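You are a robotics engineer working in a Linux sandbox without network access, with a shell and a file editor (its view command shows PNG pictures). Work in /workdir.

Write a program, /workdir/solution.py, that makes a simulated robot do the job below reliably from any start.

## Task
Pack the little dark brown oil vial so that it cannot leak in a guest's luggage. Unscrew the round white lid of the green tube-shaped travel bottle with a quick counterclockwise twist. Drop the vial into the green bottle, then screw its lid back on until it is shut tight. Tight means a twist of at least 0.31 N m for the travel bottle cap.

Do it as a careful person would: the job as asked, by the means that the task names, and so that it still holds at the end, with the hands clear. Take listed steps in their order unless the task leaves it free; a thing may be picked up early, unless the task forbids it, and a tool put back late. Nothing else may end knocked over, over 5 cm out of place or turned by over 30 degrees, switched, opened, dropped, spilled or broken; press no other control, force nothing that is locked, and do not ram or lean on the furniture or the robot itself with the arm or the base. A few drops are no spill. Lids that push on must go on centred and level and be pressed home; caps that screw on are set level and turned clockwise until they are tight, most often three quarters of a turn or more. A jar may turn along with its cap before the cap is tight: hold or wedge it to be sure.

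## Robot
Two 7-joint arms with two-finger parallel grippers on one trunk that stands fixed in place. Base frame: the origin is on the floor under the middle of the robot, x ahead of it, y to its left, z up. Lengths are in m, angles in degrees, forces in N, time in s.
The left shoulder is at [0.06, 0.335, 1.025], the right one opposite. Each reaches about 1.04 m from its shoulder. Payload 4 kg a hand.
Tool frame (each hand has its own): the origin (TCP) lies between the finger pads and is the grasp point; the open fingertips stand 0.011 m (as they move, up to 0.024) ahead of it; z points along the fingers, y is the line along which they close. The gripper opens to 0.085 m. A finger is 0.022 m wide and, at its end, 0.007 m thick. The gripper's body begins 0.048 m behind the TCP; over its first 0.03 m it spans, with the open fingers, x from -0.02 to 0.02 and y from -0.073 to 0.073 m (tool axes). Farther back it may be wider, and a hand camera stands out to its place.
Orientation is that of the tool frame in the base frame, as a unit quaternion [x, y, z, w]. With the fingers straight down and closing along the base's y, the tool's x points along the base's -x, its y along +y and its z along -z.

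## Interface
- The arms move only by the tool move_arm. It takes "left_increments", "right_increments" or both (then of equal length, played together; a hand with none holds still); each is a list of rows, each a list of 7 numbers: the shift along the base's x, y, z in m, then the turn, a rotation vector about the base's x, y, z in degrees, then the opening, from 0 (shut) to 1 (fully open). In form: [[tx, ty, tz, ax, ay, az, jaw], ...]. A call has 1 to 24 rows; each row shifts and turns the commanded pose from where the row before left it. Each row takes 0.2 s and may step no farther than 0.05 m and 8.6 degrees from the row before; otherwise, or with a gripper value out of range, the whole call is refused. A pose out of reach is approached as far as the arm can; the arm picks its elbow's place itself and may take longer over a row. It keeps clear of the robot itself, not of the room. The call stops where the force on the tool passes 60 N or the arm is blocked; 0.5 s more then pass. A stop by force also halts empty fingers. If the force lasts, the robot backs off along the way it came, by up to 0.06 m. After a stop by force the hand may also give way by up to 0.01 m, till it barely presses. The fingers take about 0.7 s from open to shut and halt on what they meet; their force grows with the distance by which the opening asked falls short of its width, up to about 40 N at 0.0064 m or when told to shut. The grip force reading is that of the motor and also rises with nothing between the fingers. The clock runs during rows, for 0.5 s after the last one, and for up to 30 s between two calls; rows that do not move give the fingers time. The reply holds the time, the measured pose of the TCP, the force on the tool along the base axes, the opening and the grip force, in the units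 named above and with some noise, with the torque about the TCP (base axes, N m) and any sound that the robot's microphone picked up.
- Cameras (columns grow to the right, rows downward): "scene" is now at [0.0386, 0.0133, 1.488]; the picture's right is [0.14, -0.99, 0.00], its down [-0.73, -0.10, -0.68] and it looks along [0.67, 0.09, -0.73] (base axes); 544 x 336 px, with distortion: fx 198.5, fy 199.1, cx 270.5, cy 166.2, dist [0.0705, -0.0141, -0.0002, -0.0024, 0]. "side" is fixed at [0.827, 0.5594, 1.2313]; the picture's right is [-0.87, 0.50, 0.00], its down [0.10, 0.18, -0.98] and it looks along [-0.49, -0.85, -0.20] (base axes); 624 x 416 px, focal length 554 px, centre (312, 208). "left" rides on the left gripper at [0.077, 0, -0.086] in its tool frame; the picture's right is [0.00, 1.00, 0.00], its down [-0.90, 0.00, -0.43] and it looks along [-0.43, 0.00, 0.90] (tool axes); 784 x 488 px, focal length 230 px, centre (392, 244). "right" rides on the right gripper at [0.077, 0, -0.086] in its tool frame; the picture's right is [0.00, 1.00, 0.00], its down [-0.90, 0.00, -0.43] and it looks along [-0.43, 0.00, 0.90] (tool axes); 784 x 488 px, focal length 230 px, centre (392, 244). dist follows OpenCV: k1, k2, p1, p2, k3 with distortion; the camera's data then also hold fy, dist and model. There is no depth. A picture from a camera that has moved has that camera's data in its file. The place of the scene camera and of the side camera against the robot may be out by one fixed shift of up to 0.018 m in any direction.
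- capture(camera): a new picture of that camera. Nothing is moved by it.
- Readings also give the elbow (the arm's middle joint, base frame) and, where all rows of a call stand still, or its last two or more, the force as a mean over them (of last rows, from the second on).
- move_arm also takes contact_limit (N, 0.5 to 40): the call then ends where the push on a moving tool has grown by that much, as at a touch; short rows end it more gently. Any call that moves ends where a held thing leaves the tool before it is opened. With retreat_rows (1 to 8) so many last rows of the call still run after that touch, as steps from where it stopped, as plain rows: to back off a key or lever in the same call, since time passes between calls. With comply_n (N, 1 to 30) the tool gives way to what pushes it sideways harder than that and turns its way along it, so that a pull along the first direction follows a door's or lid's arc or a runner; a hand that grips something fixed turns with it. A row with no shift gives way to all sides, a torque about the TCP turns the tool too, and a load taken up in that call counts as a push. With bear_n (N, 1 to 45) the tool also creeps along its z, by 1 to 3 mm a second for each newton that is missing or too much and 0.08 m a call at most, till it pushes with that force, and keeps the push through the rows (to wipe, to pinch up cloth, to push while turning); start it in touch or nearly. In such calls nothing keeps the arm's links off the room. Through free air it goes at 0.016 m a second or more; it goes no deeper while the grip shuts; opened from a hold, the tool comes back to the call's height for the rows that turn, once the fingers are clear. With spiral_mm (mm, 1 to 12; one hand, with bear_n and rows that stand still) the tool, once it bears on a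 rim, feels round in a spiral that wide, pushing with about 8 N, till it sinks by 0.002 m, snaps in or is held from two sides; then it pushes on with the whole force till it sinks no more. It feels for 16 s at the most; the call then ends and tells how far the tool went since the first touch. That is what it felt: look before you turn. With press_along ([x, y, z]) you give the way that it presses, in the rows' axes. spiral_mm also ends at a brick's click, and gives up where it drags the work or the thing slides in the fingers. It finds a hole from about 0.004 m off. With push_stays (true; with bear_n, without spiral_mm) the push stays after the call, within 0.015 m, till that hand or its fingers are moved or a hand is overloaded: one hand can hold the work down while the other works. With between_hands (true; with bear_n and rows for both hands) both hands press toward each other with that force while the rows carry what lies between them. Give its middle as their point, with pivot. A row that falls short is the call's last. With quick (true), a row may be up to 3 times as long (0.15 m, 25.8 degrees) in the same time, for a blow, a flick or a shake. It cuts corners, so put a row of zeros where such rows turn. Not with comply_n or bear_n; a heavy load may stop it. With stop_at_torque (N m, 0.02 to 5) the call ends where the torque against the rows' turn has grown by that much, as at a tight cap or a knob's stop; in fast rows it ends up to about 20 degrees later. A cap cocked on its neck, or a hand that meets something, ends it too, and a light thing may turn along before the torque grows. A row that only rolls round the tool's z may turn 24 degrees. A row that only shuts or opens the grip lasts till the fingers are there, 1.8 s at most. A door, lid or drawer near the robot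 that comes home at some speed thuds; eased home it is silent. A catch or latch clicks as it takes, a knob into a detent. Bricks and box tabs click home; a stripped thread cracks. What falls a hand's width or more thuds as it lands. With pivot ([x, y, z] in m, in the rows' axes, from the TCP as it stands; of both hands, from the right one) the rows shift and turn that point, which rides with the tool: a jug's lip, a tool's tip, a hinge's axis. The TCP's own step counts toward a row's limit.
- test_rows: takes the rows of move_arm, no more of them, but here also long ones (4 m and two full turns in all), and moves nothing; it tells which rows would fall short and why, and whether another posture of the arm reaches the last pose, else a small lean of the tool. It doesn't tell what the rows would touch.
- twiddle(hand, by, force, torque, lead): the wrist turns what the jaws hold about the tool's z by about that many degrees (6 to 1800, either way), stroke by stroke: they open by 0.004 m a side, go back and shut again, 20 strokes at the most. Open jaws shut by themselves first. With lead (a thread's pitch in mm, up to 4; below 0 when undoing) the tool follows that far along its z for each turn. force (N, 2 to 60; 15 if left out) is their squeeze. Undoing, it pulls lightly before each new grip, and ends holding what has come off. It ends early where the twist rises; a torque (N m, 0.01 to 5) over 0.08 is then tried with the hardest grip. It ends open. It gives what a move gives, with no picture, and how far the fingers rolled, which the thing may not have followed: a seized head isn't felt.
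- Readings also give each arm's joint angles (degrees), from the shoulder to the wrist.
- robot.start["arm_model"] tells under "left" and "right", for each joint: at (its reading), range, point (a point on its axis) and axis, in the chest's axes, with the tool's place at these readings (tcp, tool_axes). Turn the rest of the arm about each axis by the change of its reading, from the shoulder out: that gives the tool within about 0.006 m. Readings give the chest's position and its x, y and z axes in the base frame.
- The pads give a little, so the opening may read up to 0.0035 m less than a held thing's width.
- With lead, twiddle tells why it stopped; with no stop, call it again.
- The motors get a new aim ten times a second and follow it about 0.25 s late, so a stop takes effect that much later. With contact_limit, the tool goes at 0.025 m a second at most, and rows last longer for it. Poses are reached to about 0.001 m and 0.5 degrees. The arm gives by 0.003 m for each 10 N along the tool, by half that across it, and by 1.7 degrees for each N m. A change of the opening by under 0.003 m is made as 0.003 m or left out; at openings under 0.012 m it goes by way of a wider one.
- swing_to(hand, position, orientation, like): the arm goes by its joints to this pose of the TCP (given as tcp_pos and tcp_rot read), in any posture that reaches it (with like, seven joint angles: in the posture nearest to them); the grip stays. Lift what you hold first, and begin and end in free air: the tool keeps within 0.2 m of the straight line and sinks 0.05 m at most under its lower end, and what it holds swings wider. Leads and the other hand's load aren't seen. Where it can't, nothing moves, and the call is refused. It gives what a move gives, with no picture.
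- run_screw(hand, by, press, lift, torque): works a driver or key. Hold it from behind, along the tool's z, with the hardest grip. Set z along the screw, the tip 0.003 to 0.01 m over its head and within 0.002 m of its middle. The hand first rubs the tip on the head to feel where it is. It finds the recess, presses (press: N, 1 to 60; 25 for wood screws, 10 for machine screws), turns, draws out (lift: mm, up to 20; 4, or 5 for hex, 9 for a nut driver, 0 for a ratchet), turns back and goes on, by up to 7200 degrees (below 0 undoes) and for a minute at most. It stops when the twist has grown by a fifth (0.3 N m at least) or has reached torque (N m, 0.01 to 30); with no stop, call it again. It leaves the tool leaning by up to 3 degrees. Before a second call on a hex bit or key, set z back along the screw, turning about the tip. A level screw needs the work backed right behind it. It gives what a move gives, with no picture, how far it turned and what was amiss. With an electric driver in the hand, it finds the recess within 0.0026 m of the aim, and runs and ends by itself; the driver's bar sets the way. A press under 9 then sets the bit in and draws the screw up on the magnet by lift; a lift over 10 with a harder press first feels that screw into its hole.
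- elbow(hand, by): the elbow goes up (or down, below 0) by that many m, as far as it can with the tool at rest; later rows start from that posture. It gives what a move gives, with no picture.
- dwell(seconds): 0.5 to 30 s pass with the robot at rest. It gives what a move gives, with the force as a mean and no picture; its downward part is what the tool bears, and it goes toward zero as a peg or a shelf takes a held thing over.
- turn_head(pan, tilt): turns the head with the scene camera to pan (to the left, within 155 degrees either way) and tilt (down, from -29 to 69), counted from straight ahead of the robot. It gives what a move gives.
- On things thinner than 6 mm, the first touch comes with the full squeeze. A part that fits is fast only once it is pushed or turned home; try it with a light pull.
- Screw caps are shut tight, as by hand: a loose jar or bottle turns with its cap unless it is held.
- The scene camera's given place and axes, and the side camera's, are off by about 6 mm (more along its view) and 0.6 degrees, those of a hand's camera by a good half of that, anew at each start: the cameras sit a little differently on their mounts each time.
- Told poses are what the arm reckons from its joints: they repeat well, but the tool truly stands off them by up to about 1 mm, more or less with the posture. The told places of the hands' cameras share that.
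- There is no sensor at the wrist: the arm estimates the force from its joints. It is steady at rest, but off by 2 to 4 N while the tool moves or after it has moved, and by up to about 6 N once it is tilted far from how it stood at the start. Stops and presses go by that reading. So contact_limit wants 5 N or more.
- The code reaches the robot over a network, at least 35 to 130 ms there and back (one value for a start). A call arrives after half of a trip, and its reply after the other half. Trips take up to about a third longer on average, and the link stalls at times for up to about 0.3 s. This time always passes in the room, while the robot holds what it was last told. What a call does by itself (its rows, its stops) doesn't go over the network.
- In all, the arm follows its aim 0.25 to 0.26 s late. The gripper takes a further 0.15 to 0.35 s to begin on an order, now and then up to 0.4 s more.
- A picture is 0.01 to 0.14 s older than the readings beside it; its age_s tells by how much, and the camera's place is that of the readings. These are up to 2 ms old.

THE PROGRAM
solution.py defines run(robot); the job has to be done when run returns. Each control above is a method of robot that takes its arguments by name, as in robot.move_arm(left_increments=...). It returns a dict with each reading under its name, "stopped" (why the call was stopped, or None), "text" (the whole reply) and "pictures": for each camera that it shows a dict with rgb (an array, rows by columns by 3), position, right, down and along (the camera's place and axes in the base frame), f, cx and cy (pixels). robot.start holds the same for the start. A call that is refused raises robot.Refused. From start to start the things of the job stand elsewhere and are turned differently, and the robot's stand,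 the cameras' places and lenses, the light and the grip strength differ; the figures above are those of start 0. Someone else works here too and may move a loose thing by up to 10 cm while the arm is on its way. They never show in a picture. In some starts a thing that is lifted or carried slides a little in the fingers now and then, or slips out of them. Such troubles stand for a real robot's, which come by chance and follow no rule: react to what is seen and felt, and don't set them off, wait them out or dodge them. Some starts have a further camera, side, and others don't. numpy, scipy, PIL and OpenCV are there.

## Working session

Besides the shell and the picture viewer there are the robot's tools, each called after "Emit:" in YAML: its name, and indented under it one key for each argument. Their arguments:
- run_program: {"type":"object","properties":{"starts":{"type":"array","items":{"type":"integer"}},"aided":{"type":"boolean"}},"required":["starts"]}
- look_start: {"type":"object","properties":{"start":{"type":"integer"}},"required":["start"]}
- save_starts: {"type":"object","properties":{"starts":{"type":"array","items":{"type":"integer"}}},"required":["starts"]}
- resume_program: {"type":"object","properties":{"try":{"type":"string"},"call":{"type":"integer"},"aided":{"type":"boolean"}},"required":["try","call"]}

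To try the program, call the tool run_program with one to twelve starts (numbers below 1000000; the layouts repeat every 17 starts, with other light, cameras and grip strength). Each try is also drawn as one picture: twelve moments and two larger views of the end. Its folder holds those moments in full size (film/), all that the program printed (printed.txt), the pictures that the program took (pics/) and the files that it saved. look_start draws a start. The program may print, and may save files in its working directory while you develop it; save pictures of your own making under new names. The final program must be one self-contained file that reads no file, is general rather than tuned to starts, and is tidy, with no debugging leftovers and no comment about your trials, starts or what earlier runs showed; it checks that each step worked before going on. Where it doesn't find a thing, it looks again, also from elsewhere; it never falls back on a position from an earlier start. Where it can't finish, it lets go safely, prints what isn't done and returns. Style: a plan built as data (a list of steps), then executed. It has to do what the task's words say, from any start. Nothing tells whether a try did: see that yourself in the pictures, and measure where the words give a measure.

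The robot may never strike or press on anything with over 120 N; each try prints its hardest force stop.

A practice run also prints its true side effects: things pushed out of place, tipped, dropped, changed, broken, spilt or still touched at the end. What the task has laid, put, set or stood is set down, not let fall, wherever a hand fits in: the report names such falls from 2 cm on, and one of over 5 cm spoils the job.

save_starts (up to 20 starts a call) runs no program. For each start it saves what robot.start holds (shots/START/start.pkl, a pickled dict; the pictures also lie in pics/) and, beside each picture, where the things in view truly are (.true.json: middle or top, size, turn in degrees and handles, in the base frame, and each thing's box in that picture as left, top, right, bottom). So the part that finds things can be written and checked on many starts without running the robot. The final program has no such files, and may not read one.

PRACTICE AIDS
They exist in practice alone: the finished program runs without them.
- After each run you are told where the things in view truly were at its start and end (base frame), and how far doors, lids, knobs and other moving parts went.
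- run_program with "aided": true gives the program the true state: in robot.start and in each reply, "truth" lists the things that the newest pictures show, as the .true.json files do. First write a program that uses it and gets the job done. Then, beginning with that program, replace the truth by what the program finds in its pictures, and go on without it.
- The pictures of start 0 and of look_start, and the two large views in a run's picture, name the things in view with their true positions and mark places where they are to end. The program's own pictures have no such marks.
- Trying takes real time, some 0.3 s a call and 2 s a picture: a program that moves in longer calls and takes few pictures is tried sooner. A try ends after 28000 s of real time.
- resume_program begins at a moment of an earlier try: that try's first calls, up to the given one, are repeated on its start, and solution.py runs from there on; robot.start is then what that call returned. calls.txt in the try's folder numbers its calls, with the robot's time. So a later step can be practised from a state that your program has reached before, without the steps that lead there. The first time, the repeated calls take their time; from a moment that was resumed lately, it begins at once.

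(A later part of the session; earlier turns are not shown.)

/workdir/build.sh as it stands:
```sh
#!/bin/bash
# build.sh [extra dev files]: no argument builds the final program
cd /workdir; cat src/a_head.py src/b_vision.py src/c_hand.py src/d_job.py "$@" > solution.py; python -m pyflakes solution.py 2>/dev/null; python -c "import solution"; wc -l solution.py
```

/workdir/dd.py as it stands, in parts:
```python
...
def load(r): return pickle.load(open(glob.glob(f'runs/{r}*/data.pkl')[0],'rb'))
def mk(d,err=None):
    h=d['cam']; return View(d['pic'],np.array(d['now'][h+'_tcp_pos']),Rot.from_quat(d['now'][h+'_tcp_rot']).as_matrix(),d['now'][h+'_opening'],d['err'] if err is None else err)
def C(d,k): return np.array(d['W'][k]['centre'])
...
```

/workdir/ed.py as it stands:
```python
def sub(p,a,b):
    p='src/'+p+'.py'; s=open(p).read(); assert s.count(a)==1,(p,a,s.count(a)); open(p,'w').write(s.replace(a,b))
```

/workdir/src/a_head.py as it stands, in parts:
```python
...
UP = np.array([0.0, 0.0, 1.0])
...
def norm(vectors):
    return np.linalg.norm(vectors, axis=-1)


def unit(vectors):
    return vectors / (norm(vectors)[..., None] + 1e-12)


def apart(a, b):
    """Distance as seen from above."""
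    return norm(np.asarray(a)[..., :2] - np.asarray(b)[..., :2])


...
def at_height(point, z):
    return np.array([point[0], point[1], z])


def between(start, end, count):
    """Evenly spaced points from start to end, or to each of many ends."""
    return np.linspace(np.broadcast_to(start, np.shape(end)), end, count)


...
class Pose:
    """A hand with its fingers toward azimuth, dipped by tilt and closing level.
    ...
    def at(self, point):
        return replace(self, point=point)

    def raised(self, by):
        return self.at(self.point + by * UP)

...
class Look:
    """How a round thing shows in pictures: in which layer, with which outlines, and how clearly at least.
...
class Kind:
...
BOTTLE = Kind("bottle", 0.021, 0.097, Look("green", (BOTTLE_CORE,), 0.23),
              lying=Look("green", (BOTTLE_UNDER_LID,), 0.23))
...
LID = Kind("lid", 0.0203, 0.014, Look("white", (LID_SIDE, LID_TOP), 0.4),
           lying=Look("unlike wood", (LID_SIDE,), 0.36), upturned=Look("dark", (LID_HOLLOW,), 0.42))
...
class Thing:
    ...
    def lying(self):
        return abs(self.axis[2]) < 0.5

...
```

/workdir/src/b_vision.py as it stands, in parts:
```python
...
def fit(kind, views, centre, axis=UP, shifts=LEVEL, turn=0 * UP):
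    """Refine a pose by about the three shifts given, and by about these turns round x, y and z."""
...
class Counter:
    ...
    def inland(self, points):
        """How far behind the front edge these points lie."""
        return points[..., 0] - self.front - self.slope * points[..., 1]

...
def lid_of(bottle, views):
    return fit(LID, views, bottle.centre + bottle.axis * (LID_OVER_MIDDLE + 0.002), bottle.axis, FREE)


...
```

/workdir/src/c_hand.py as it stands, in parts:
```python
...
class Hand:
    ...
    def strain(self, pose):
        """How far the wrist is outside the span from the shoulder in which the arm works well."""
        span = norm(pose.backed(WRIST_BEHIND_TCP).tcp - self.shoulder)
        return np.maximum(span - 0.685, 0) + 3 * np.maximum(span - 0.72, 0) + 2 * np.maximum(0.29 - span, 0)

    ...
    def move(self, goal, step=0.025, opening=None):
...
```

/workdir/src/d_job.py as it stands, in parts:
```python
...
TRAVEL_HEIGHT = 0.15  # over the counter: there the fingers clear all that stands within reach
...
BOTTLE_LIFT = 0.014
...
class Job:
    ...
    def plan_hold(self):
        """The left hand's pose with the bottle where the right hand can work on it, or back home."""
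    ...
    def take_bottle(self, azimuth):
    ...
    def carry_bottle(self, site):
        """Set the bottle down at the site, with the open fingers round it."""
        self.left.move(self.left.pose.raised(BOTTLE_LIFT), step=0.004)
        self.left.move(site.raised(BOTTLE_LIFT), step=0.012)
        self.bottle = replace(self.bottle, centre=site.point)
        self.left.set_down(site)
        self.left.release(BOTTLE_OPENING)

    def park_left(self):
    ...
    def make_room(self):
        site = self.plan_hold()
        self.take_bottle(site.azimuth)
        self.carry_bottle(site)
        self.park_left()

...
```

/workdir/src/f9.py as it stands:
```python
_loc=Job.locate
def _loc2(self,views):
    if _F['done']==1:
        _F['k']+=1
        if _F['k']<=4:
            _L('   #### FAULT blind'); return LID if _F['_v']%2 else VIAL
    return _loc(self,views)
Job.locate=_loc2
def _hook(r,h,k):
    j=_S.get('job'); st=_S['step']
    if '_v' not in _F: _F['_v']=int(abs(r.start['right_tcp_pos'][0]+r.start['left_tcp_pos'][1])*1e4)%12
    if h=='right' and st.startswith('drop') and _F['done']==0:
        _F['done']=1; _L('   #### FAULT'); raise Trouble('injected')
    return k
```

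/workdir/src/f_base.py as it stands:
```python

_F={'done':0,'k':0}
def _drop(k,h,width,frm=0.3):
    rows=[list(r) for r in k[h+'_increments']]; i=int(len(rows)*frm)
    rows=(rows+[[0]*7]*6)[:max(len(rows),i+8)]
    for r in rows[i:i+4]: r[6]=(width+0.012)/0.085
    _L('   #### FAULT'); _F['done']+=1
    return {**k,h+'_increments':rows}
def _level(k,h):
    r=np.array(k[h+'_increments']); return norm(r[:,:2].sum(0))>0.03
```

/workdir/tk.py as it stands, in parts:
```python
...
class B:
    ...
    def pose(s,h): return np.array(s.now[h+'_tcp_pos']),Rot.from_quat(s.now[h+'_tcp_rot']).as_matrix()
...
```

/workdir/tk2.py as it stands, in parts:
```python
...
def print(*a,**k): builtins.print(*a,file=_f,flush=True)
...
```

View /workdir/runs/042_start9/film.png

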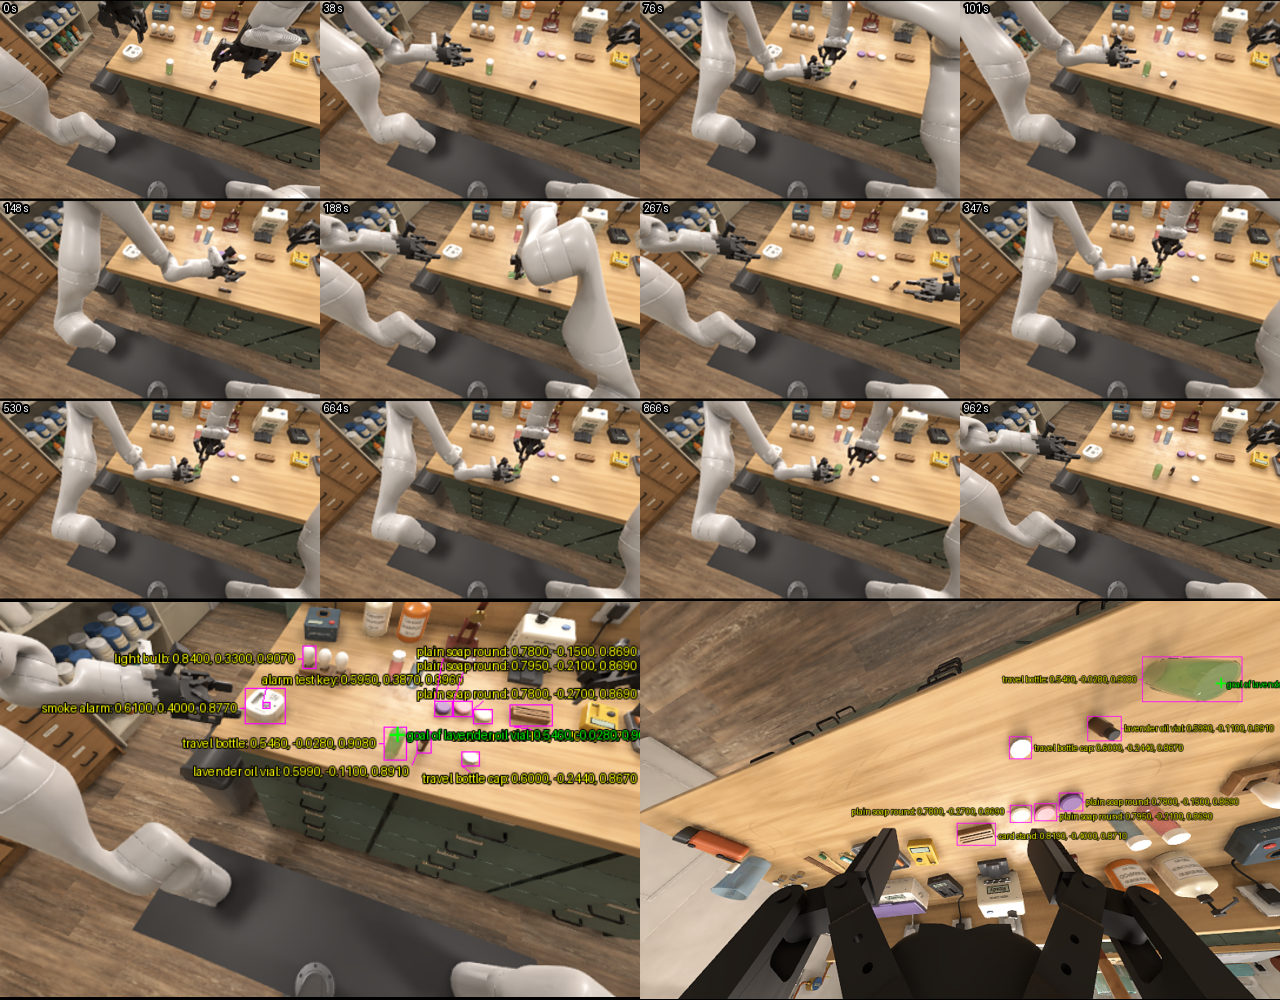

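```bash
cd /workdir && awk '/== hold the bottle/{c++} c==1' runs/042_start9/log.txt | cut -c1-260 | sed -n 1,110p | grep -n "" | sed -n '1,20p;45,100p'; ls runs/042_start9/film runs/042_start9/pics | head -60
```

```text
1:== hold the bottle
2: * plan_hold [pic 8] [550.0, 30.0, 908.5] az-60 t12
3:  15 t38 l n6 j0.73  [474.9, 224.0, 1024.7] F [3.0, 0.8, 0.0] Tz -0.44 w 62.3 j7 -18.7 
4:  16 t39 l n4 j0.73  [474.1, 225.6, 924.1] F [1.2, 0.8, 0.4] Tz 0.07 w 62.3 j7 2.4 
5: * sight_bottle [pic 9] bottle [530.5, 127.9, 908.5] ax s0.34 err[-0.5, 0.9, 0.5] tilt0
6:  18 t41 l n5 j0.73  [503.9, 174.8, 913.1] F [2.6, 1.6, -0.4] Tz -0.25 w 62.3 j7 2.8 
7: * sight_bottle [pic 10] bottle [531.4, 126.7, 908.5] ax s0.34 err[0.4, -0.3, 0.5] tilt0
8:  20 t42 l n4 j0.73  [529.3, 131.0, 901.9] F [3.1, 1.0, -0.8] Tz -0.35 w 62.3 j7 4.3 
9:  21 t44 l n1 j0.00  [529.1, 131.1, 901.9] F [3.2, 1.1, -0.8] Tz -0.36 w 41.4 j7 4.3 
10:  22 t45 l n4 j0.00  [528.8, 131.2, 915.7] F [1.5, 0.5, -0.3] Tz -0.26 w 41.4 j7 2.3 
11:  23 t48 l n9 j0.00  [548.0, 34.0, 915.7] F [2.9, 0.7, 0.5] Tz -0.25 w 41.4 j7 4.7 
12:  24 t50 l n7 j0.00 {'contact_limit': 7} [548.0, 34.0, 901.9] F [2.8, 0.0, 1.7] Tz -0.07 w 41.4 j7 6.5 stopped in row 7 (left hand): the force on the tool changed by as much as was asked; the comman
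13:  25 t51 l n1 j0.73  [547.8, 33.9, 902.0] F [2.5, 1.6, 0.5] Tz -0.16 w 61.9 j7 6.7 
14:  26 t53 l n4 j0.73  [522.8, 76.8, 911.9] F [2.7, 1.1, -0.6] Tz -0.41 w 61.9 j7 7.8 
15: * sight_bottle [pic 11] bottle [550.3, 29.8, 908.5] ax s0.34 err[0.3, -0.2, 0.5] tilt0
16:  28 t54 l n4 j0.73  [548.2, 33.7, 902.2] F [3.2, 1.6, -0.7] Tz -0.4 w 61.9 j7 6.6 
17:  29 t56 l n1 j0.00  [548.2, 33.9, 902.5] F [2.5, 1.4, 0.1] Tz -0.21 w 41.4 j7 6.0 
18:== unscrew the lid
19:  30 t62 r n24 j0.74  [536.8, -85.1, 1054.3] F [-0.3, 0.7, -0.8] Tz 0.02 w 63.1 j7 -43.7 
20:  31 t65 r n11 j0.74  [549.6, 29.4, 1010.2] F [0.4, -1.8, 0.5] Tz 0.04 w 63.1 j7 -135.3 
45:  50 t96 r n3 j1.00  [500.1, -330.9, 1149.5] F [1.0, 0.5, 1.2] Tz -0.1 w 85.1 j7 137.4 
46:  51 t97 l n1 j0.73  [548.0, 34.0, 902.6] F [2.7, 1.1, -0.1] Tz -0.34 w 61.9 j7 6.1 
47:  52 t99 l n6 j0.73  [509.0, 101.5, 920.4] F [2.5, 0.2, 0.6] Tz -0.25 w 61.9 j7 7.3 
48:  53 t100 l n4 j0.73  [509.1, 102.0, 1019.8] F [3.2, 0.2, 0.1] Tz -0.46 w 61.9 j7 -12.9 
49:  54 t104 l n12 j1.00  [420.1, 360.3, 1059.8] F [1.8, 0.1, 1.2] Tz -0.11 w 85.1 j7 -39.0 
50:  57 t107 r n11 j1.00  [499.2, -78.9, 1130.1] F [1.3, -1.2, 0.2] Tz 0.06 w 85.1 j7 122.7 
51:   #### FAULT blind
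52:  59 t109 r n7 j1.00  [500.0, 78.9, 1130.0] F [0.9, -0.1, -0.5] Tz 0.0 w 85.1 j7 137.1 
53:   #### FAULT blind
54:  61 t115 r n24 j1.00  [550.8, -148.4, 1149.8] F [1.5, -0.1, 0.1] Tz 0.04 w 85.1 j7 -30.1 
55:   #### FAULT blind
56:  63 t118 r n13 j1.00  [548.9, -450.3, 1099.7] F [1.2, 0.6, 1.1] Tz -0.11 w 85.1 j7 64.1 
57:   #### FAULT blind
58:  65 t123 r n19 j1.00  [499.8, -330.2, 1149.5] F [0.9, -1.4, -0.1] Tz 0.01 w 85.1 j7 156.5 
59: * plan_hold [pic 19] [550.0, -250.0, 908.4] az-60 t12
60:  66 t127 l n10 j0.73  [494.2, 127.5, 1024.4] F [2.1, 1.5, 0.3] Tz -0.38 w 61.9 j7 -13.1 
61:  67 t129 l n4 j0.73  [494.1, 127.4, 924.4] F [3.0, 1.6, 0.8] Tz -0.44 w 61.9 j7 8.5 
62: * sight_bottle [pic 20] bottle [550.5, 29.9, 908.4] ax s0.34 err[0.5, -0.1, 0.4] tilt0
63:  69 t131 l n5 j0.73  [523.9, 76.2, 912.9] F [2.2, 1.2, 0.2] Tz -0.31 w 61.9 j7 7.5 
64: * sight_bottle [pic 21] bottle [550.5, 29.9, 908.4] ax s0.34 err[0.5, -0.1, 0.4] tilt0
65:  71 t132 l n4 j0.73  [547.8, 33.8, 902.1] F [2.4, 1.5, 1.3] Tz -0.32 w 61.9 j7 7.4 
66:  72 t134 l n1 j0.00  [547.6, 33.9, 901.9] F [2.3, 1.4, 1.1] Tz -0.31 w 41.4 j7 7.4 
67:  73 t135 l n4 j0.00  [547.5, 34.2, 916.4] F [2.1, 0.4, 0.0] Tz -0.25 w 41.4 j7 5.7 
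68:  74 t141 l n24 j0.00  [547.2, -246.2, 915.8] F [2.9, 1.7, 0.8] Tz -0.44 w 41.4 j7 12.7 
69:  75 t142 l n7 j0.00 {'contact_limit': 7} [547.4, -246.3, 915.7] F [4.0, 2.1, 1.0] Tz -0.54 w 41.4 j7 12.7 stopped in row 4 (left hand): the force on the tool changed by as much as was asked; the comman
70:  76 t143 l n7 j0.00 {'contact_limit': 7} [547.3, -246.6, 915.6] F [2.7, 1.0, 1.5] Tz -0.36 w 41.4 j7 13.1 stopped in row 4 (left hand): the force on the tool changed by as much as was asked; the comman
71:  77 t144 l n1 j0.73  [547.3, -246.6, 915.6] F [2.8, 1.3, -0.5] Tz -0.3 w 61.9 j7 13.0 
72:  78 t145 l n1 j0.73  [547.3, -246.6, 915.7] F [2.9, 1.2, -0.5] Tz -0.31 w 61.9 j7 13.0 
73:  79 t147 l n6 j0.73  [508.9, -178.5, 932.6] F [3.0, 0.9, 0.4] Tz -0.4 w 61.9 j7 13.6 
74:  80 t148 l n5 j0.73  [508.8, -177.8, 1032.3] F [3.6, 0.7, 0.3] Tz -0.51 w 61.9 j7 7.6 
75:  81 t154 l n22 j1.00  [420.4, 358.7, 1061.2] F [2.6, 1.1, 0.4] Tz -0.27 w 85.1 j7 -40.5 
76: !! TROUBLE the vial is nowhere to be seen
77:== find bottle, lid and vial
78:  82 t154 l n1 j1.00  [420.2, 359.2, 1059.9] F [1.5, 1.2, 0.9] Tz -0.1 w 85.1 j7 -40.4 
79:  85 t157 r n11 j1.00  [499.9, -78.7, 1129.4] F [1.2, -1.4, 0.9] Tz 0.09 w 85.1 j7 142.4 
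80: * locate [pic 24] missing=None lid_on=False vial_in=False bottle [643.7, -154.5, 880.9] ax[0.4, -0.9, 0.0] s0.59 err[3.7, -6.5, -0.1] tilt90 | lid [601.7, -243.2, 866.9] ax s0.57 err[1.7, 0.8, -0.1] tilt0 | vial [499.7, -197.6, 871.9] ax[0.0, -1.0, 0.0] s0.48
81:  87 t169 r n11 j1.00  [499.9, -330.1, 1150.7] F [1.7, 1.8, 0.3] Tz -0.07 w 85.1 j7 155.9 
82:== stand up what has fallen
83: * plan_place [pic 24] [550.0, -30.0, 880.9]
84: * plan_grasp [pic 24] [643.7, -154.5, 880.9] az116 t90
85:  88 t172 r n11 j0.71  [643.4, -154.3, 1009.0] F [0.4, -1.2, 0.5] Tz -0.06 w 60.4 j7 102.5 
86:  89 t173 r n2 j0.71  [643.8, -154.4, 973.9] F [-1.0, 1.4, 1.2] Tz 0.04 w 60.4 j7 103.0 
87: * sight [pic 25] bottle [641.2, -149.4, 880.9] ax[0.4, -0.9, 0.0] s0.59 err[1.2, -1.4, -0.1] tilt90
88:  91 t176 r n12 j0.71 {'contact_limit': 14} [641.8, -150.0, 918.9] F [0.4, 0.1, 2.5] Tz -0.05 w 60.4 j7 103.1 
89: * sight [pic 26] bottle [642.3, -151.8, 880.9] ax[0.4, -0.9, 0.0] s0.57 err[2.3, -3.8, -0.1] tilt90
90:  93 t178 r n6 j0.71 {'contact_limit': 14} [642.3, -151.7, 893.5] F [0.9, -0.2, 2.6] Tz -0.03 w 60.4 j7 102.1 
91:  94 t180 r n1 j0.00  [642.2, -151.6, 893.7] F [1.0, -0.1, 2.9] Tz -0.03 w 41.4 j7 102.1 
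92:  95 t181 r n2 j0.00  [642.1, -151.9, 913.9] F [-0.4, 0.8, -1.4] Tz -0.05 w 41.4 j7 101.9 
93:  96 t186 r n24 j0.00  [551.0, -29.4, 913.4] F [1.0, -0.7, -0.1] Tz 0.01 w 41.4 j7 -79.7 
94:  97 t188 r n9 j0.00 {'contact_limit': 7} [550.8, -29.4, 894.0] F [0.5, 1.1, 1.6] Tz -0.02 w 41.4 j7 -79.2 stopped in row 9 (right hand): the force on the tool changed by as much as was asked; the comma
95:  98 t190 r n1 j0.71  [550.8, -29.4, 893.9] F [0.8, 0.9, 1.0] Tz -0.02 w 60.0 j7 -79.2 
96:  99 t191 r n5 j0.71  [549.9, -30.0, 935.8] F [-0.5, 0.8, -1.7] Tz -0.02 w 60.0 j7 -80.9 
97:  100 t193 r n3 j0.71  [550.1, -30.2, 1010.5] F [-0.4, 1.6, 0.0] Tz 0.05 w 60.0 j7 -84.7 
98:  101 t198 r n23 j0.71  [550.7, -29.8, 1010.3] F [0.6, 0.4, 0.6] Tz 0.01 w 60.0 j7 79.5 
99:  102 t199 r n4 j0.71  [542.1, -2.5, 1009.7] F [1.9, -1.5, 0.7] Tz -0.03 w 60.0 j7 70.7 
100:  103 t200 r n2 j0.71  [541.7, -1.5, 971.4] F [2.3, -1.0, 1.5] Tz -0.2 w 60.0 j7 68.5 
runs/042_start9/film:
00_0s.png
01_38s.png
02_76s.png
03_101s.png
04_148s.png
05_188s.png
06_267s.png
07_347s.png
08_530s.png
09_664s.png
10_866s.png
11_962s.png

runs/042_start9/pics:
000_left.json
000_left.png
000_right.json
000_right.png
000_scene.json
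000_scene.png
000_side.json
000_side.png
001_left.json
001_left.png
002_right.json
002_right.png
004_left.json
004_left.png
005_right.json
005_right.png
009_left.json
009_left.png
010_right.json
010_right.png
011_left.json
011_left.png
012_right.json
012_right.png
015_right.json
015_right.png
021_left.json
021_left.png
023_left.json
023_left.png
033_left.json
033_left.png
041_right.json
041_right.png
042_left.json
042_left.png
068_left.json
068_left.png
069_right.json
069_right.png
072_right.json
072_right.png
074_right.json
074_right.png
077_right.json
```

```bash
cd /workdir && cat dd.py | head -40; python - <<'EOF'
import pickle, numpy as np, cv2
from PIL import Image
D=pickle.load(open('runs/042_start9/data.pkl','rb'))
ims=[D[i]['pic']['rgb'] for i in (23,24,25,27)]
Image.fromarray(np.vstack([np.hstack(ims[:2]),np.hstack(ims[2:])])).save('v/neck.png')
EOF
```

```text
import pickle,glob,time,numpy as np
from scipy.spatial.transform import Rotation as Rot
np.set_printoptions(precision=1,suppress=True,linewidth=200)
exec(open('src/a_head.py').read()+open('src/b_vision.py').read()+open('src/c_hand.py').read()+open('src/d_job.py').read())
def load(r): return pickle.load(open(glob.glob(f'runs/{r}*/data.pkl')[0],'rb'))
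def mk(d,err=None):
    h=d['cam']; return View(d['pic'],np.array(d['now'][h+'_tcp_pos']),Rot.from_quat(d['now'][h+'_tcp_rot']).as_matrix(),d['now'][h+'_opening'],d['err'] if err is None else err)
def C(d,k): return np.array(d['W'][k]['centre'])
def desc(t): return f"{t.kind.name} {np.round(t.centre*1000,1)} ax{np.round(t.axis,1)} s{t.score:.2f}"
class R0: start={}
```

View /workdir/v/neck.png

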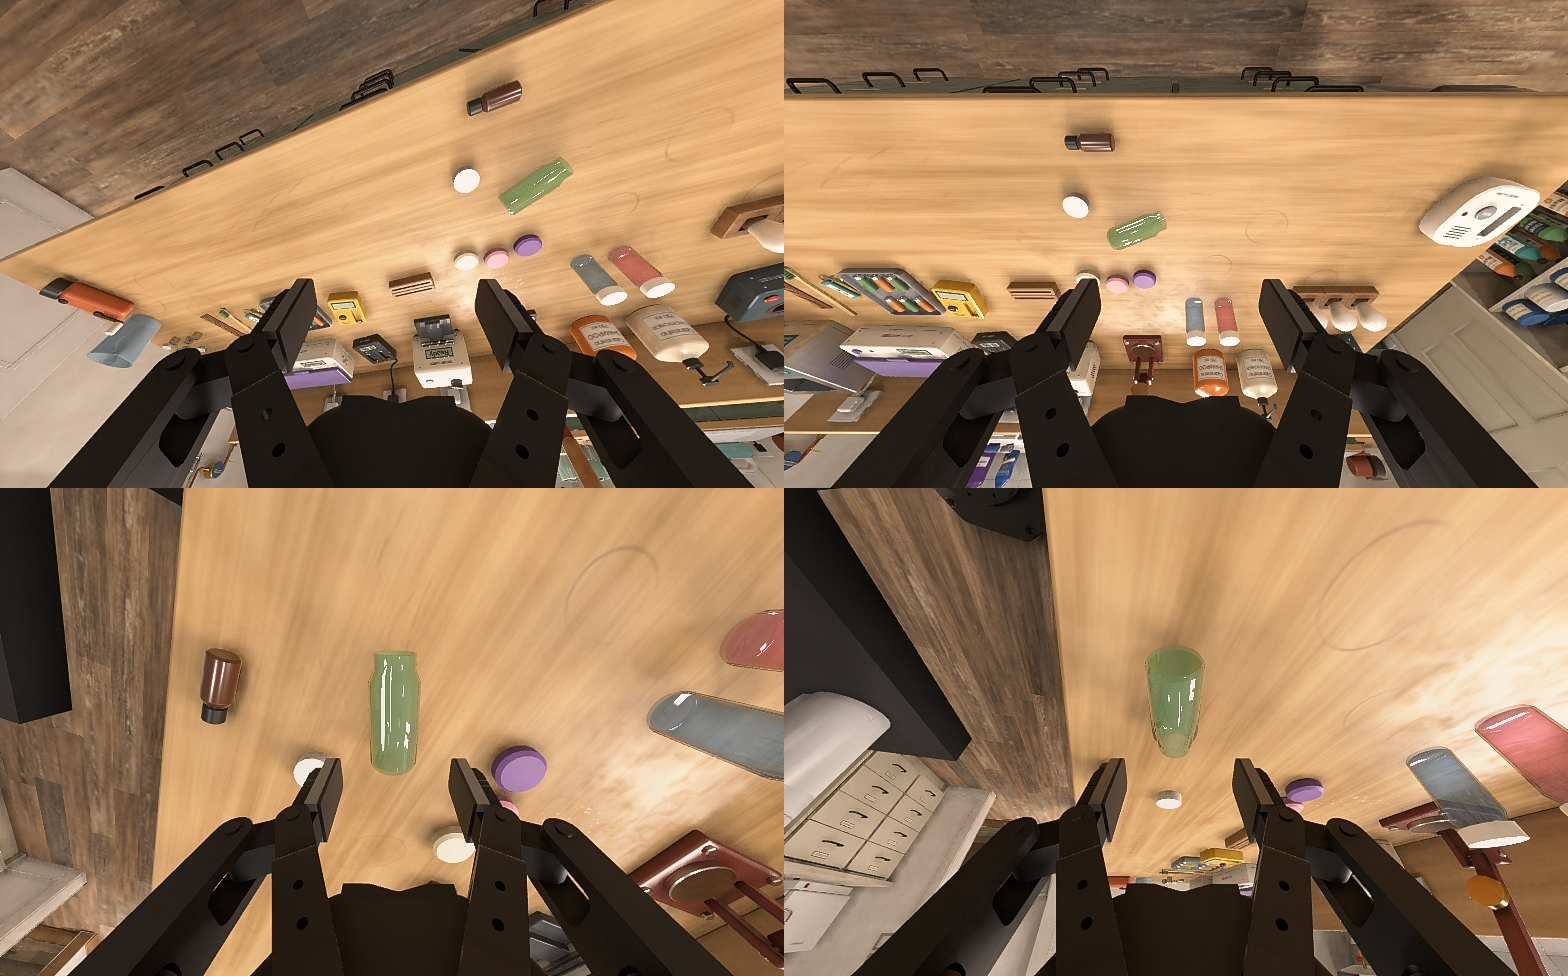

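```bash
cd /workdir && cat > t40.py <<'EOF'
from dd import *
D=load('042_start9')
for ids in ((22,23,24),(25,),(27,)):
    V=[mk(D[i]) for i in ids]; c=C(D[ids[-1]],'bottle')
    a0=unit(np.array([-0.43,0.9,0])) if ids[0]<27 else unit(np.array([0.3,-0.95,0]))
    for prof in (((-0.046,0.0185),(0.025,0.0185),(0.035,0.0155),(0.0485,0.0155)),
             ((-0.046,0.019),(0.025,0.019),(0.035,0.016),(0.0485,0.016)),
             ((-0.046,0.019),(0.028,0.019),(0.036,0.0155),(0.0485,0.0155)),
             ((-0.047,0.0195),(0.026,0.0195),(0.036,0.016),(0.0485,0.016)),
             ((-0.047,0.0195),(0.022,0.0195),(0.036,0.015),(0.0485,0.015)),
             ((-0.046,0.018),(0.025,0.018),(0.035,0.015),(0.0485,0.015))):
        K=replace(BOTTLE,lying=Look('green',(prof,),0.23))
        o=[fit(K,V,c,s*a0,turn=5*UP) for s in (1,-1)]
        print(ids,prof[1:3],[f"{t.score:.3f} {np.round((t.centre-c)*1000,1)}" for t in o])
EOF
python t40.py; grep -l "bottle.*tilt90" runs/*/log.txt
```

```text
(22, 23, 24) ((0.025, 0.0185), (0.035, 0.0155)) ['0.592 [ 1.2 -0.9  0. ]', '0.516 [1.1 0.3 0. ]']
(22, 23, 24) ((0.025, 0.019), (0.035, 0.016)) ['0.551 [ 1.2 -0.7  0. ]', '0.488 [0.6 0.5 0. ]']
(22, 23, 24) ((0.028, 0.019), (0.036, 0.0155)) ['0.563 [ 1.2 -0.7  0. ]', '0.488 [0.9 0.2 0. ]']
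(22, 23, 24) ((0.026, 0.0195), (0.036, 0.016)) ['0.493 [ 1.2 -0.3  0. ]', '0.435 [1.3 0.  0. ]']
(22, 23, 24) ((0.022, 0.0195), (0.036, 0.015)) ['0.530 [ 1.1 -0.1  0. ]', '0.443 [ 1.5 -1.3  0. ]']
(22, 23, 24) ((0.025, 0.018), (0.035, 0.015)) ['0.618 [ 1.  -0.9  0. ]', '0.537 [0.7 0.7 0. ]']
(25,) ((0.025, 0.0185), (0.035, 0.0155)) ['0.704 [ 1.3 -1.6  0. ]', '0.625 [ 1.2 -1.2  0. ]']
(25,) ((0.025, 0.019), (0.035, 0.016)) ['0.646 [ 1.4 -1.5  0. ]', '0.597 [ 1.3 -1.   0. ]']
(25,) ((0.028, 0.019), (0.036, 0.0155)) ['0.678 [ 1.3 -1.5  0. ]', '0.597 [ 1.4 -1.1  0. ]']
(25,) ((0.026, 0.0195), (0.036, 0.016)) ['0.539 [ 2.  -1.2  0. ]', '0.548 [ 1.  -0.7  0. ]']
(25,) ((0.022, 0.0195), (0.036, 0.015)) ['0.593 [ 1.8 -0.9  0. ]', '0.567 [ 1.6 -1.7  0. ]']
(25,) ((0.025, 0.018), (0.035, 0.015)) ['0.727 [ 1.3 -1.6  0. ]', '0.637 [ 1.2 -1.3  0. ]']
(27,) ((0.025, 0.0185), (0.035, 0.0155)) ['0.570 [-0.1 -1.3  0. ]', '0.463 [-0.7 -1.6  0. ]']
(27,) ((0.025, 0.019), (0.035, 0.016)) ['0.524 [-0.8 -2.   0. ]', '0.454 [-1.1 -2.6  0. ]']
(27,) ((0.028, 0.019), (0.036, 0.0155)) ['0.530 [-0.7 -2.1  0. ]', '0.451 [-1.2 -2.   0. ]']
(27,) ((0.026, 0.0195), (0.036, 0.016)) ['0.489 [-0.8 -3.5  0. ]', '0.439 [-1.5 -2.7  0. ]']
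(27,) ((0.022, 0.0195), (0.036, 0.015)) ['0.500 [-0.5 -3.6  0. ]', '0.426 [-1.3 -2.2  0. ]']
(27,) ((0.025, 0.018), (0.035, 0.015)) ['0.607 [ 0.3 -1.   0. ]', '0.475 [ 0.1 -1.6  0. ]']
runs/017_start53/log.txt
runs/018_start51/log.txt
runs/018_start53/log.txt
runs/018_start54/log.txt
runs/020_start61/log.txt
runs/020_start62/log.txt
runs/020_start63/log.txt
runs/020_start64/log.txt
runs/021_start70/log.txt
runs/021_start76/log.txt
runs/022_start70/log.txt
runs/022_start73/log.txt
runs/023_start72/log.txt
runs/023_start73/log.txt
runs/023_start77/log.txt
runs/034_start25/log.txt
runs/040_start11/log.txt
runs/040_start47/log.txt
runs/041_start31/log.txt
runs/042_start9/log.txt
```

```bash
cd /workdir && cp -r src src_bak5 && python - <<'EOF'
from ed import sub
sub('a_head','''BOTTLE_UNDER_LID = ((-0.046, 0.018), (0.0385, 0.018))
''','''BOTTLE_UNDER_LID = ((-0.046, 0.018), (0.0385, 0.018))
BOTTLE_WITH_NECK = ((-0.046, 0.018), (0.025, 0.018), (0.035, 0.015), (0.0485, 0.015))
''')
sub('a_head','''VIAL = Kind("vial"''','''OPEN_BOTTLE = replace(BOTTLE, lying=Look("green", (BOTTLE_WITH_NECK,), 0.23))
VIAL = Kind("vial"''')
sub('b_vision','''        either_way = lying, fit(BOTTLE, views, lying.centre, -lying.axis)
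        return max(((bottle, lid_of(bottle, views)) for bottle in either_way), key=lambda pair: pair[1].score)
''','''        lying = max(lying, fit(BOTTLE, views, lying.centre, -lying.axis), key=lambda bottle: top_shows(bottle, views))
        return lying, lid_of(lying, views)
''')
sub('b_vision','''def loose_lid_of(''','''def top_shows(bottle, views):
    """How clearly a lying bottle has its top where its axis points: by the lid, or else by the bare neck."""
    lid = lid_of(bottle, views)
    return 1 + lid.score if lid.seen else fit(OPEN_BOTTLE, views, bottle.centre, bottle.axis).score


def loose_lid_of(''')
sub('d_job','''        if missing in (LID, VIAL) and self.opened:  # it may have fallen against the bottle, which then hides it
            self.loose[missing] = Thing(missing, at_height(self.bottle.centre, self.counter.top), UP)
            self.make_room()
''','''        if missing in (LID, VIAL) and self.opened:  # it may have fallen against the bottle, which then hides it
            self.make_room()
''')
sub('d_job','''    def plan_hold(self):
''','''    def plan_hold(self, least_shift=0.0):
''')
sub('d_job','''        merit = (1.5 * np.minimum(self.counter.inland(sites), 0.1) - 0.3 * apart(sites, start)
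                 - 0.02 * (apart(sites, start) > 0)
                 - 6 * self.right.strain(Pose(sites + UP * (TRAVEL_HEIGHT - BOTTLE.height / 2), 0, 90)))
        if self.tight:
            sites, merit = self.home[None], np.zeros(1)
        options = []
''','''        shift = apart(sites, start)
        merit = (1.5 * np.minimum(self.counter.inland(sites), 0.1)
                 - 0.3 * shift - 0.02 * (shift > 0) - (shift < least_shift)
                 - 6 * self.right.strain(Pose(sites + UP * (TRAVEL_HEIGHT - BOTTLE.height / 2), 0, 90)))
        best = np.argsort(merit)[-250:]
        sites, merit = (self.home[None], np.zeros(1)) if self.tight else (sites[best], merit[best])
        stations = np.minimum(np.r_[0.02:0.3:0.02, np.inf][:, None], norm(sites - start))
        routes = start + stations[..., None] * unit(sites - start)
        options = []
''')
sub('d_job','''            carry = grasp.at(between(start, sites, 7)[1:]).raised(BOTTLE_LIFT)
''','''            carry = grasp.at(routes).raised(BOTTLE_LIFT)
''')
sub('d_job','''    def carry_bottle(self, site):
        """Set the bottle down at the site, with the open fingers round it."""
        self.left.move(self.left.pose.raised(BOTTLE_LIFT), step=0.004)
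        self.left.move(site.raised(BOTTLE_LIFT), step=0.012)
''','''    def carry_bottle(self, site, lift=BOTTLE_LIFT):
        """Set the bottle down at the site, with the open fingers round it."""
        self.left.move(self.left.pose.raised(lift), step=0.004)
        self.left.move(site.raised(lift), step=0.012)
''')
sub('d_job','''        site = self.plan_hold()
        self.take_bottle(site.azimuth)
        self.carry_bottle(site)
        self.park_left()
''','''        site = self.plan_hold(least_shift=0.09)
        self.take_bottle(site.azimuth)
        self.carry_bottle(site, lift=2 * VIAL.radius + 0.004)
        self.park_left()
''')
EOF
./build.sh src/z_dev.py src/f_base.py src/f9.py; sed -n '/def plan_hold/,/def plan_grasp/p' src/d_job.py
```

```text
1336 solution.py
    def plan_hold(self, least_shift=0.0):
        """The left hand's pose with the bottle where the right hand can work on it, or back home."""
        start, obstacles = self.bottle.centre, self.obstacles(without=BOTTLE)
        sites = np.vstack([start, self.counter.work_places(BOTTLE.height / 2)])
        shift = apart(sites, start)
        merit = (1.5 * np.minimum(self.counter.inland(sites), 0.1)
                 - 0.3 * shift - 0.02 * (shift > 0) - (shift < least_shift)
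                 - 6 * self.right.strain(Pose(sites + UP * (TRAVEL_HEIGHT - BOTTLE.height / 2), 0, 90)))
        best = np.argsort(merit)[-250:]
        sites, merit = (self.home[None], np.zeros(1)) if self.tight else (sites[best], merit[best])
        stations = np.minimum(np.r_[0.02:0.3:0.02, np.inf][:, None], norm(sites - start))
        routes = start + stations[..., None] * unit(sites - start)
        options = []
        for azimuth in range(-85, -24, 5):
            grasp = self.bottle_grasp(azimuth)
            way_in = grasp.at(between(grasp.backed(0.11).point, start, 7))
            carry = grasp.at(routes).raised(BOTTLE_LIFT)
            carrying, there = (hand_spheres(pose, BOTTLE_OPENING, self.bottle) for pose in (carry, grasp.at(sites)))
            score = (merit - 0.0004 * abs(azimuth + 50)
                     + 12 * min(room(obstacles, hand_spheres(way_in, BOTTLE_OPENING)).min(), 0.015)
                     + 8 * np.minimum(room(obstacles, carrying).min(axis=0), 0.015)
                     + sum(2 * np.minimum(gap_from_above(there, thing.centre), 0.075) for thing in self.loose.values())
                     - 6 * (self.left.strain(way_in).max() + self.left.strain(grasp.at(sites))
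                            + self.left.strain(LEFT_PARKED.toward(grasp.backed(0.11).raised(0.1), 0.6))))
            options.append((score.max(), grasp.at(sites[np.argmax(score)])))
        return max(options, key=lambda option: option[0])[1]

    def plan_grasp(self, thing):
```

Emit:
run_program:
  starts: [9,26,1,5,12,16]
  aided: true

```text
start 9: the program ran to its end; ended at 302 s after 167 calls; force stops 0; side effects: none; picture: runs/043_start9/film.png
truly, at the start (base frame, m): travel bottle middle [0.531, 0.127, 0.908], turned 60.0 degrees; lavender oil vial middle [0.505, -0.13, 0.891], turned -51.0 degrees; travel bottle cap middle [0.531, 0.127, 0.953], turned 60.0 degrees; alarm test key middle [0.595, 0.387, 0.896], slid to -0.0 (shut 0.0, open 0.003); smoke alarm middle [0.61, 0.4, 0.877], turned -100.0 degrees
truly, at the end (base frame, m): travel bottle middle [0.531, 0.127, 0.908], turned 57.0 degrees; lavender oil vial middle [0.531, 0.127, 0.895], turned -40.0 degrees; alarm test key middle [0.595, 0.387, 0.896], slid to -0.0 (shut 0.0, open 0.003); smoke alarm middle [0.61, 0.4, 0.877], turned -100.0 degrees; travel bottle cap middle [0.531, 0.127, 0.953], turned 89.0 degrees; plain soap round middle [0.78, -0.27, 0.869], turned 90.0 degrees; plain soap round middle [0.795, -0.21, 0.869], turned 90.0 degrees; card stand middle [0.819, -0.4, 0.871], turned 90.0 degrees; plain soap round middle [0.78, -0.15, 0.869], turned 90.0 degrees; light bulb middle [0.84, 0.33, 0.907], turned 90.0 degrees
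truly, parts that move: alarm test key slides from 0 (shut) to 3 (open) mm: -0 at the start, -0 to -0 on the way, -0 at the end; spare cells drawer slides from 0 (shut) to 304 (open) mm: 0 at the start, 0 to 0 on the way, 0 at the end; tap parts drawer slides from 0 (shut) to 304 (open) mm: 0 at the start, 0 to 0 on the way, 0 at the end; spare soaps drawer slides from 0 (shut) to 304 (open) mm: 0 at the start, 0 to 0 on the way, 0 at the end; cell test key slides from 0 (shut) to 3 (open) mm: -0 at the start, -0 to -0 on the way, -0 at the end
Could not calibrate the hand cameras: it found no way there; nothing moved.
Could not drop the vial in: injected.
Could not find bottle, lid and vial: the vial is nowhere to be seen.
Done: the vial is in the bottle and the lid is tight.

start 26: the program ran to its end; ended at 397 s after 212 calls; force stops 0; side effects: none; picture: runs/043_start26/film.png
truly, at the start (base frame, m): travel bottle middle [0.531, 0.127, 0.908], turned 60.0 degrees; lavender oil vial middle [0.505, -0.13, 0.891], turned -51.0 degrees; travel bottle cap middle [0.531, 0.127, 0.953], turned 60.0 degrees; alarm test key middle [0.595, 0.387, 0.896], slid to -0.0 (shut 0.0, open 0.003)
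truly, at the end (base frame, m): travel bottle middle [0.529, 0.13, 0.908], turned 65.0 degrees; lavender oil vial middle [0.528, 0.136, 0.895], turned -43.0 degrees; alarm test key middle [0.595, 0.387, 0.896], slid to -0.0 (shut 0.0, open 0.003); smoke alarm middle [0.61, 0.4, 0.877], turned -100.0 degrees; travel bottle cap middle [0.529, 0.13, 0.953], turned 87.0 degrees; plain soap round middle [0.78, -0.27, 0.869], turned 90.0 degrees; plain soap round middle [0.795, -0.21, 0.869], turned 90.0 degrees; card stand middle [0.819, -0.4, 0.871], turned 90.0 degrees; plain soap round middle [0.78, -0.15, 0.869], turned 90.0 degrees; light bulb middle [0.84, 0.33, 0.907], turned 90.0 degrees
truly, parts that move: alarm test key slides from 0 (shut) to 3 (open) mm: -0 at the start, -0 to -0 on the way, -0 at the end; spare cells drawer slides from 0 (shut) to 304 (open) mm: 0 at the start, 0 to 0 on the way, 0 at the end; tap parts drawer slides from 0 (shut) to 304 (open) mm: 0 at the start, 0 to 0 on the way, 0 at the end; spare soaps drawer slides from 0 (shut) to 304 (open) mm: 0 at the start, 0 to 0 on the way, 0 at the end; cell test key slides from 0 (shut) to 3 (open) mm: -0 at the start, -0 to -0 on the way, -0 at the end
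Could not drop the vial in: injected.
Could not find bottle, lid and vial: the lid is nowhere to be seen.
Could not set the lid on: the lid does not sit on the thread.
Done: the vial is in the bottle and the lid is tight.

start 1: the program ran to its end; ended at 302 s after 159 calls; force stops 0; side effects: none; picture: runs/043_start1/film.png
truly, at the start (base frame, m): travel bottle middle [0.626, -0.023, 0.908], turned -169.0 degrees; lavender oil vial middle [0.651, -0.076, 0.891], turned 175.0 degrees; travel bottle cap middle [0.626, -0.023, 0.953], turned -169.0 degrees; travel bottle cap middle [0.749, 0.03, 0.953], turned 90.0 degrees
truly, at the end (base frame, m): travel bottle middle [0.623, -0.02, 0.908], turned -168.0 degrees; lavender oil vial middle [0.623, -0.02, 0.895], turned 109.0 degrees; alarm test key middle [0.595, 0.386, 0.896], slid to -0.0 (shut 0.0, open 0.003); smoke alarm middle [0.61, 0.4, 0.877], turned -100.0 degrees; travel bottle cap middle [0.623, -0.02, 0.953], turned -136.0 degrees; plain soap round middle [0.78, -0.27, 0.869], turned 90.0 degrees; plain soap round middle [0.795, -0.21, 0.869], turned 90.0 degrees; card stand middle [0.819, -0.4, 0.871], turned 90.0 degrees; travel bottle cap middle [0.749, -0.04, 0.953], turned 90.0 degrees; plain soap round middle [0.78, -0.15, 0.869], turned 90.0 degrees; light bulb middle [0.84, 0.33, 0.907], turned 90.0 degrees
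truly, parts that move: alarm test key slides from 0 (shut) to 3 (open) mm: -0 at the start, -0 to -0 on the way, -0 at the end; spare cells drawer slides from 0 (shut) to 304 (open) mm: 0 at the start, 0 to 0 on the way, 0 at the end; spare soaps drawer slides from 0 (shut) to 304 (open) mm: 0 at the start, 0 to 0 on the way, 0 at the end; cell test key slides from 0 (shut) to 3 (open) mm: -0 at the start, -0 to -0 on the way, -0 at the end
Could not drop the vial in: injected.
Could not find bottle, lid and vial: the lid is nowhere to be seen.
Done: the vial is in the bottle and the lid is tight.

start 5: the program ran to its end; ended at 328 s after 160 calls; force stops 0; side effects: none; picture: runs/043_start5/film.png
truly, at the start (base frame, m): travel bottle middle [0.78, 0.06, 0.908], turned 9.0 degrees; lavender oil vial middle [0.669, -0.167, 0.891], turned 44.0 degrees; travel bottle cap middle [0.78, 0.06, 0.953], turned 9.0 degrees; alarm test key middle [0.645, 0.437, 0.896], slid to -0.0 (shut 0.0, open 0.003)
truly, at the end (base frame, m): travel bottle middle [0.778, 0.062, 0.908], turned 6.0 degrees; lavender oil vial middle [0.777, 0.062, 0.895], turned -19.0 degrees; alarm test key middle [0.645, 0.437, 0.896], slid to -0.0 (shut 0.0, open 0.003); smoke alarm middle [0.66, 0.45, 0.877], turned -100.0 degrees; plain soap round middle [0.83, -0.22, 0.869], turned 90.0 degrees
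truly, parts that move: alarm test key slides from 0 (shut) to 3 (open) mm: -0 at the start, -0 to -0 on the way, -0 at the end; spare cells drawer slides from 0 (shut) to 304 (open) mm: 0 at the start, 0 to 0 on the way, 0 at the end; spare soaps drawer slides from 0 (shut) to 304 (open) mm: 0 at the start, 0 to 0 on the way, 0 at the end; door keys drawer slides from 0 (shut) to 304 (open) mm: 0 at the start, 0 to 0 on the way, 0 at the end; cell test key slides from 0 (shut) to 3 (open) mm: -0 at the start, -0 to -0 on the way, -0 at the end
Could not drop the vial in: injected.
Could not find bottle, lid and vial: the vial is nowhere to be seen.
Done: the vial is in the bottle and the lid is tight.

start 12: the program ran to its end; ended at 303 s after 159 calls; force stops 0; side effects: none; picture: runs/043_start12/film.png
truly, at the start (base frame, m): travel bottle middle [0.674, -0.008, 0.908], turned 134.0 degrees; lavender oil vial middle [0.535, -0.282, 0.891], turned -44.0 degrees; travel bottle cap middle [0.674, -0.008, 0.953], turned 134.0 degrees; alarm test key middle [0.645, 0.336, 0.896], slid to -0.0 (shut 0.0, open 0.003)
truly, at the end (base frame, m): travel bottle middle [0.672, -0.004, 0.908], turned 117.0 degrees; lavender oil vial middle [0.672, -0.01, 0.895], turned -24.0 degrees; alarm test key middle [0.645, 0.336, 0.896], slid to -0.0 (shut 0.0, open 0.003); smoke alarm middle [0.66, 0.35, 0.877], turned -100.0 degrees; travel bottle cap middle [0.672, -0.004, 0.953], turned 154.0 degrees; travel bottle cap middle [0.801, -0.09, 0.953], turned 90.0 degrees; plain soap round middle [0.83, -0.32, 0.869], turned 90.0 degrees
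truly, parts that move: alarm test key slides from 0 (shut) to 3 (open) mm: -0 at the start, -0 to -0 on the way, -0 at the end; spare cells drawer slides from 0 (shut) to 304 (open) mm: 0 at the start, 0 to 0 on the way, 0 at the end; spare soaps drawer slides from 0 (shut) to 304 (open) mm: 0 at the start, 0 to 0 on the way, 0 at the end
Could not drop the vial in: injected.
Could not find bottle, lid and vial: the vial is nowhere to be seen.
Done: the vial is in the bottle and the lid is tight.

start 16: the program ran to its end; ended at 287 s after 159 calls; force stops 0; side effects: none; picture: runs/043_start16/film.png
truly, at the start (base frame, m): travel bottle middle [0.636, 0.01, 0.908], turned -34.0 degrees; lavender oil vial middle [0.534, -0.151, 0.891], turned 47.0 degrees; travel bottle cap middle [0.636, 0.01, 0.953], turned -34.0 degrees
truly, at the end (base frame, m): travel bottle middle [0.634, 0.014, 0.908], turned -34.0 degrees; lavender oil vial middle [0.633, 0.014, 0.895], turned 49.0 degrees; alarm test key middle [0.645, 0.386, 0.896], slid to -0.0 (shut 0.0, open 0.003); smoke alarm middle [0.66, 0.4, 0.877], turned -100.0 degrees; travel bottle cap middle [0.634, 0.014, 0.953], turned -5.0 degrees; plain soap round middle [0.83, -0.27, 0.869], turned 90.0 degrees; travel bottle cap middle [0.77, -0.04, 0.953], turned 90.0 degrees
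truly, parts that move: alarm test key slides from 0 (shut) to 3 (open) mm: -0 at the start, -0 to -0 on the way, -0 at the end; spare cells drawer slides from 0 (shut) to 304 (open) mm: 0 at the start, 0 to 0 on the way, 0 at the end; spare soaps drawer slides from 0 (shut) to 304 (open) mm: 0 at the start, 0 to 0 on the way, 0 at the end; cell test key slides from 0 (shut) to 3 (open) mm: -0 at the start, -0 to -0 on the way, -0 at the end; tap parts drawer slides from 0 (shut) to 304 (open) mm: 0 at the start, 0 to 0 on the way, 0 at the end
Could not drop the vial in: injected.
Could not find bottle, lid and vial: the vial is nowhere to be seen.
Done: the vial is in the bottle and the lid is tight.
```

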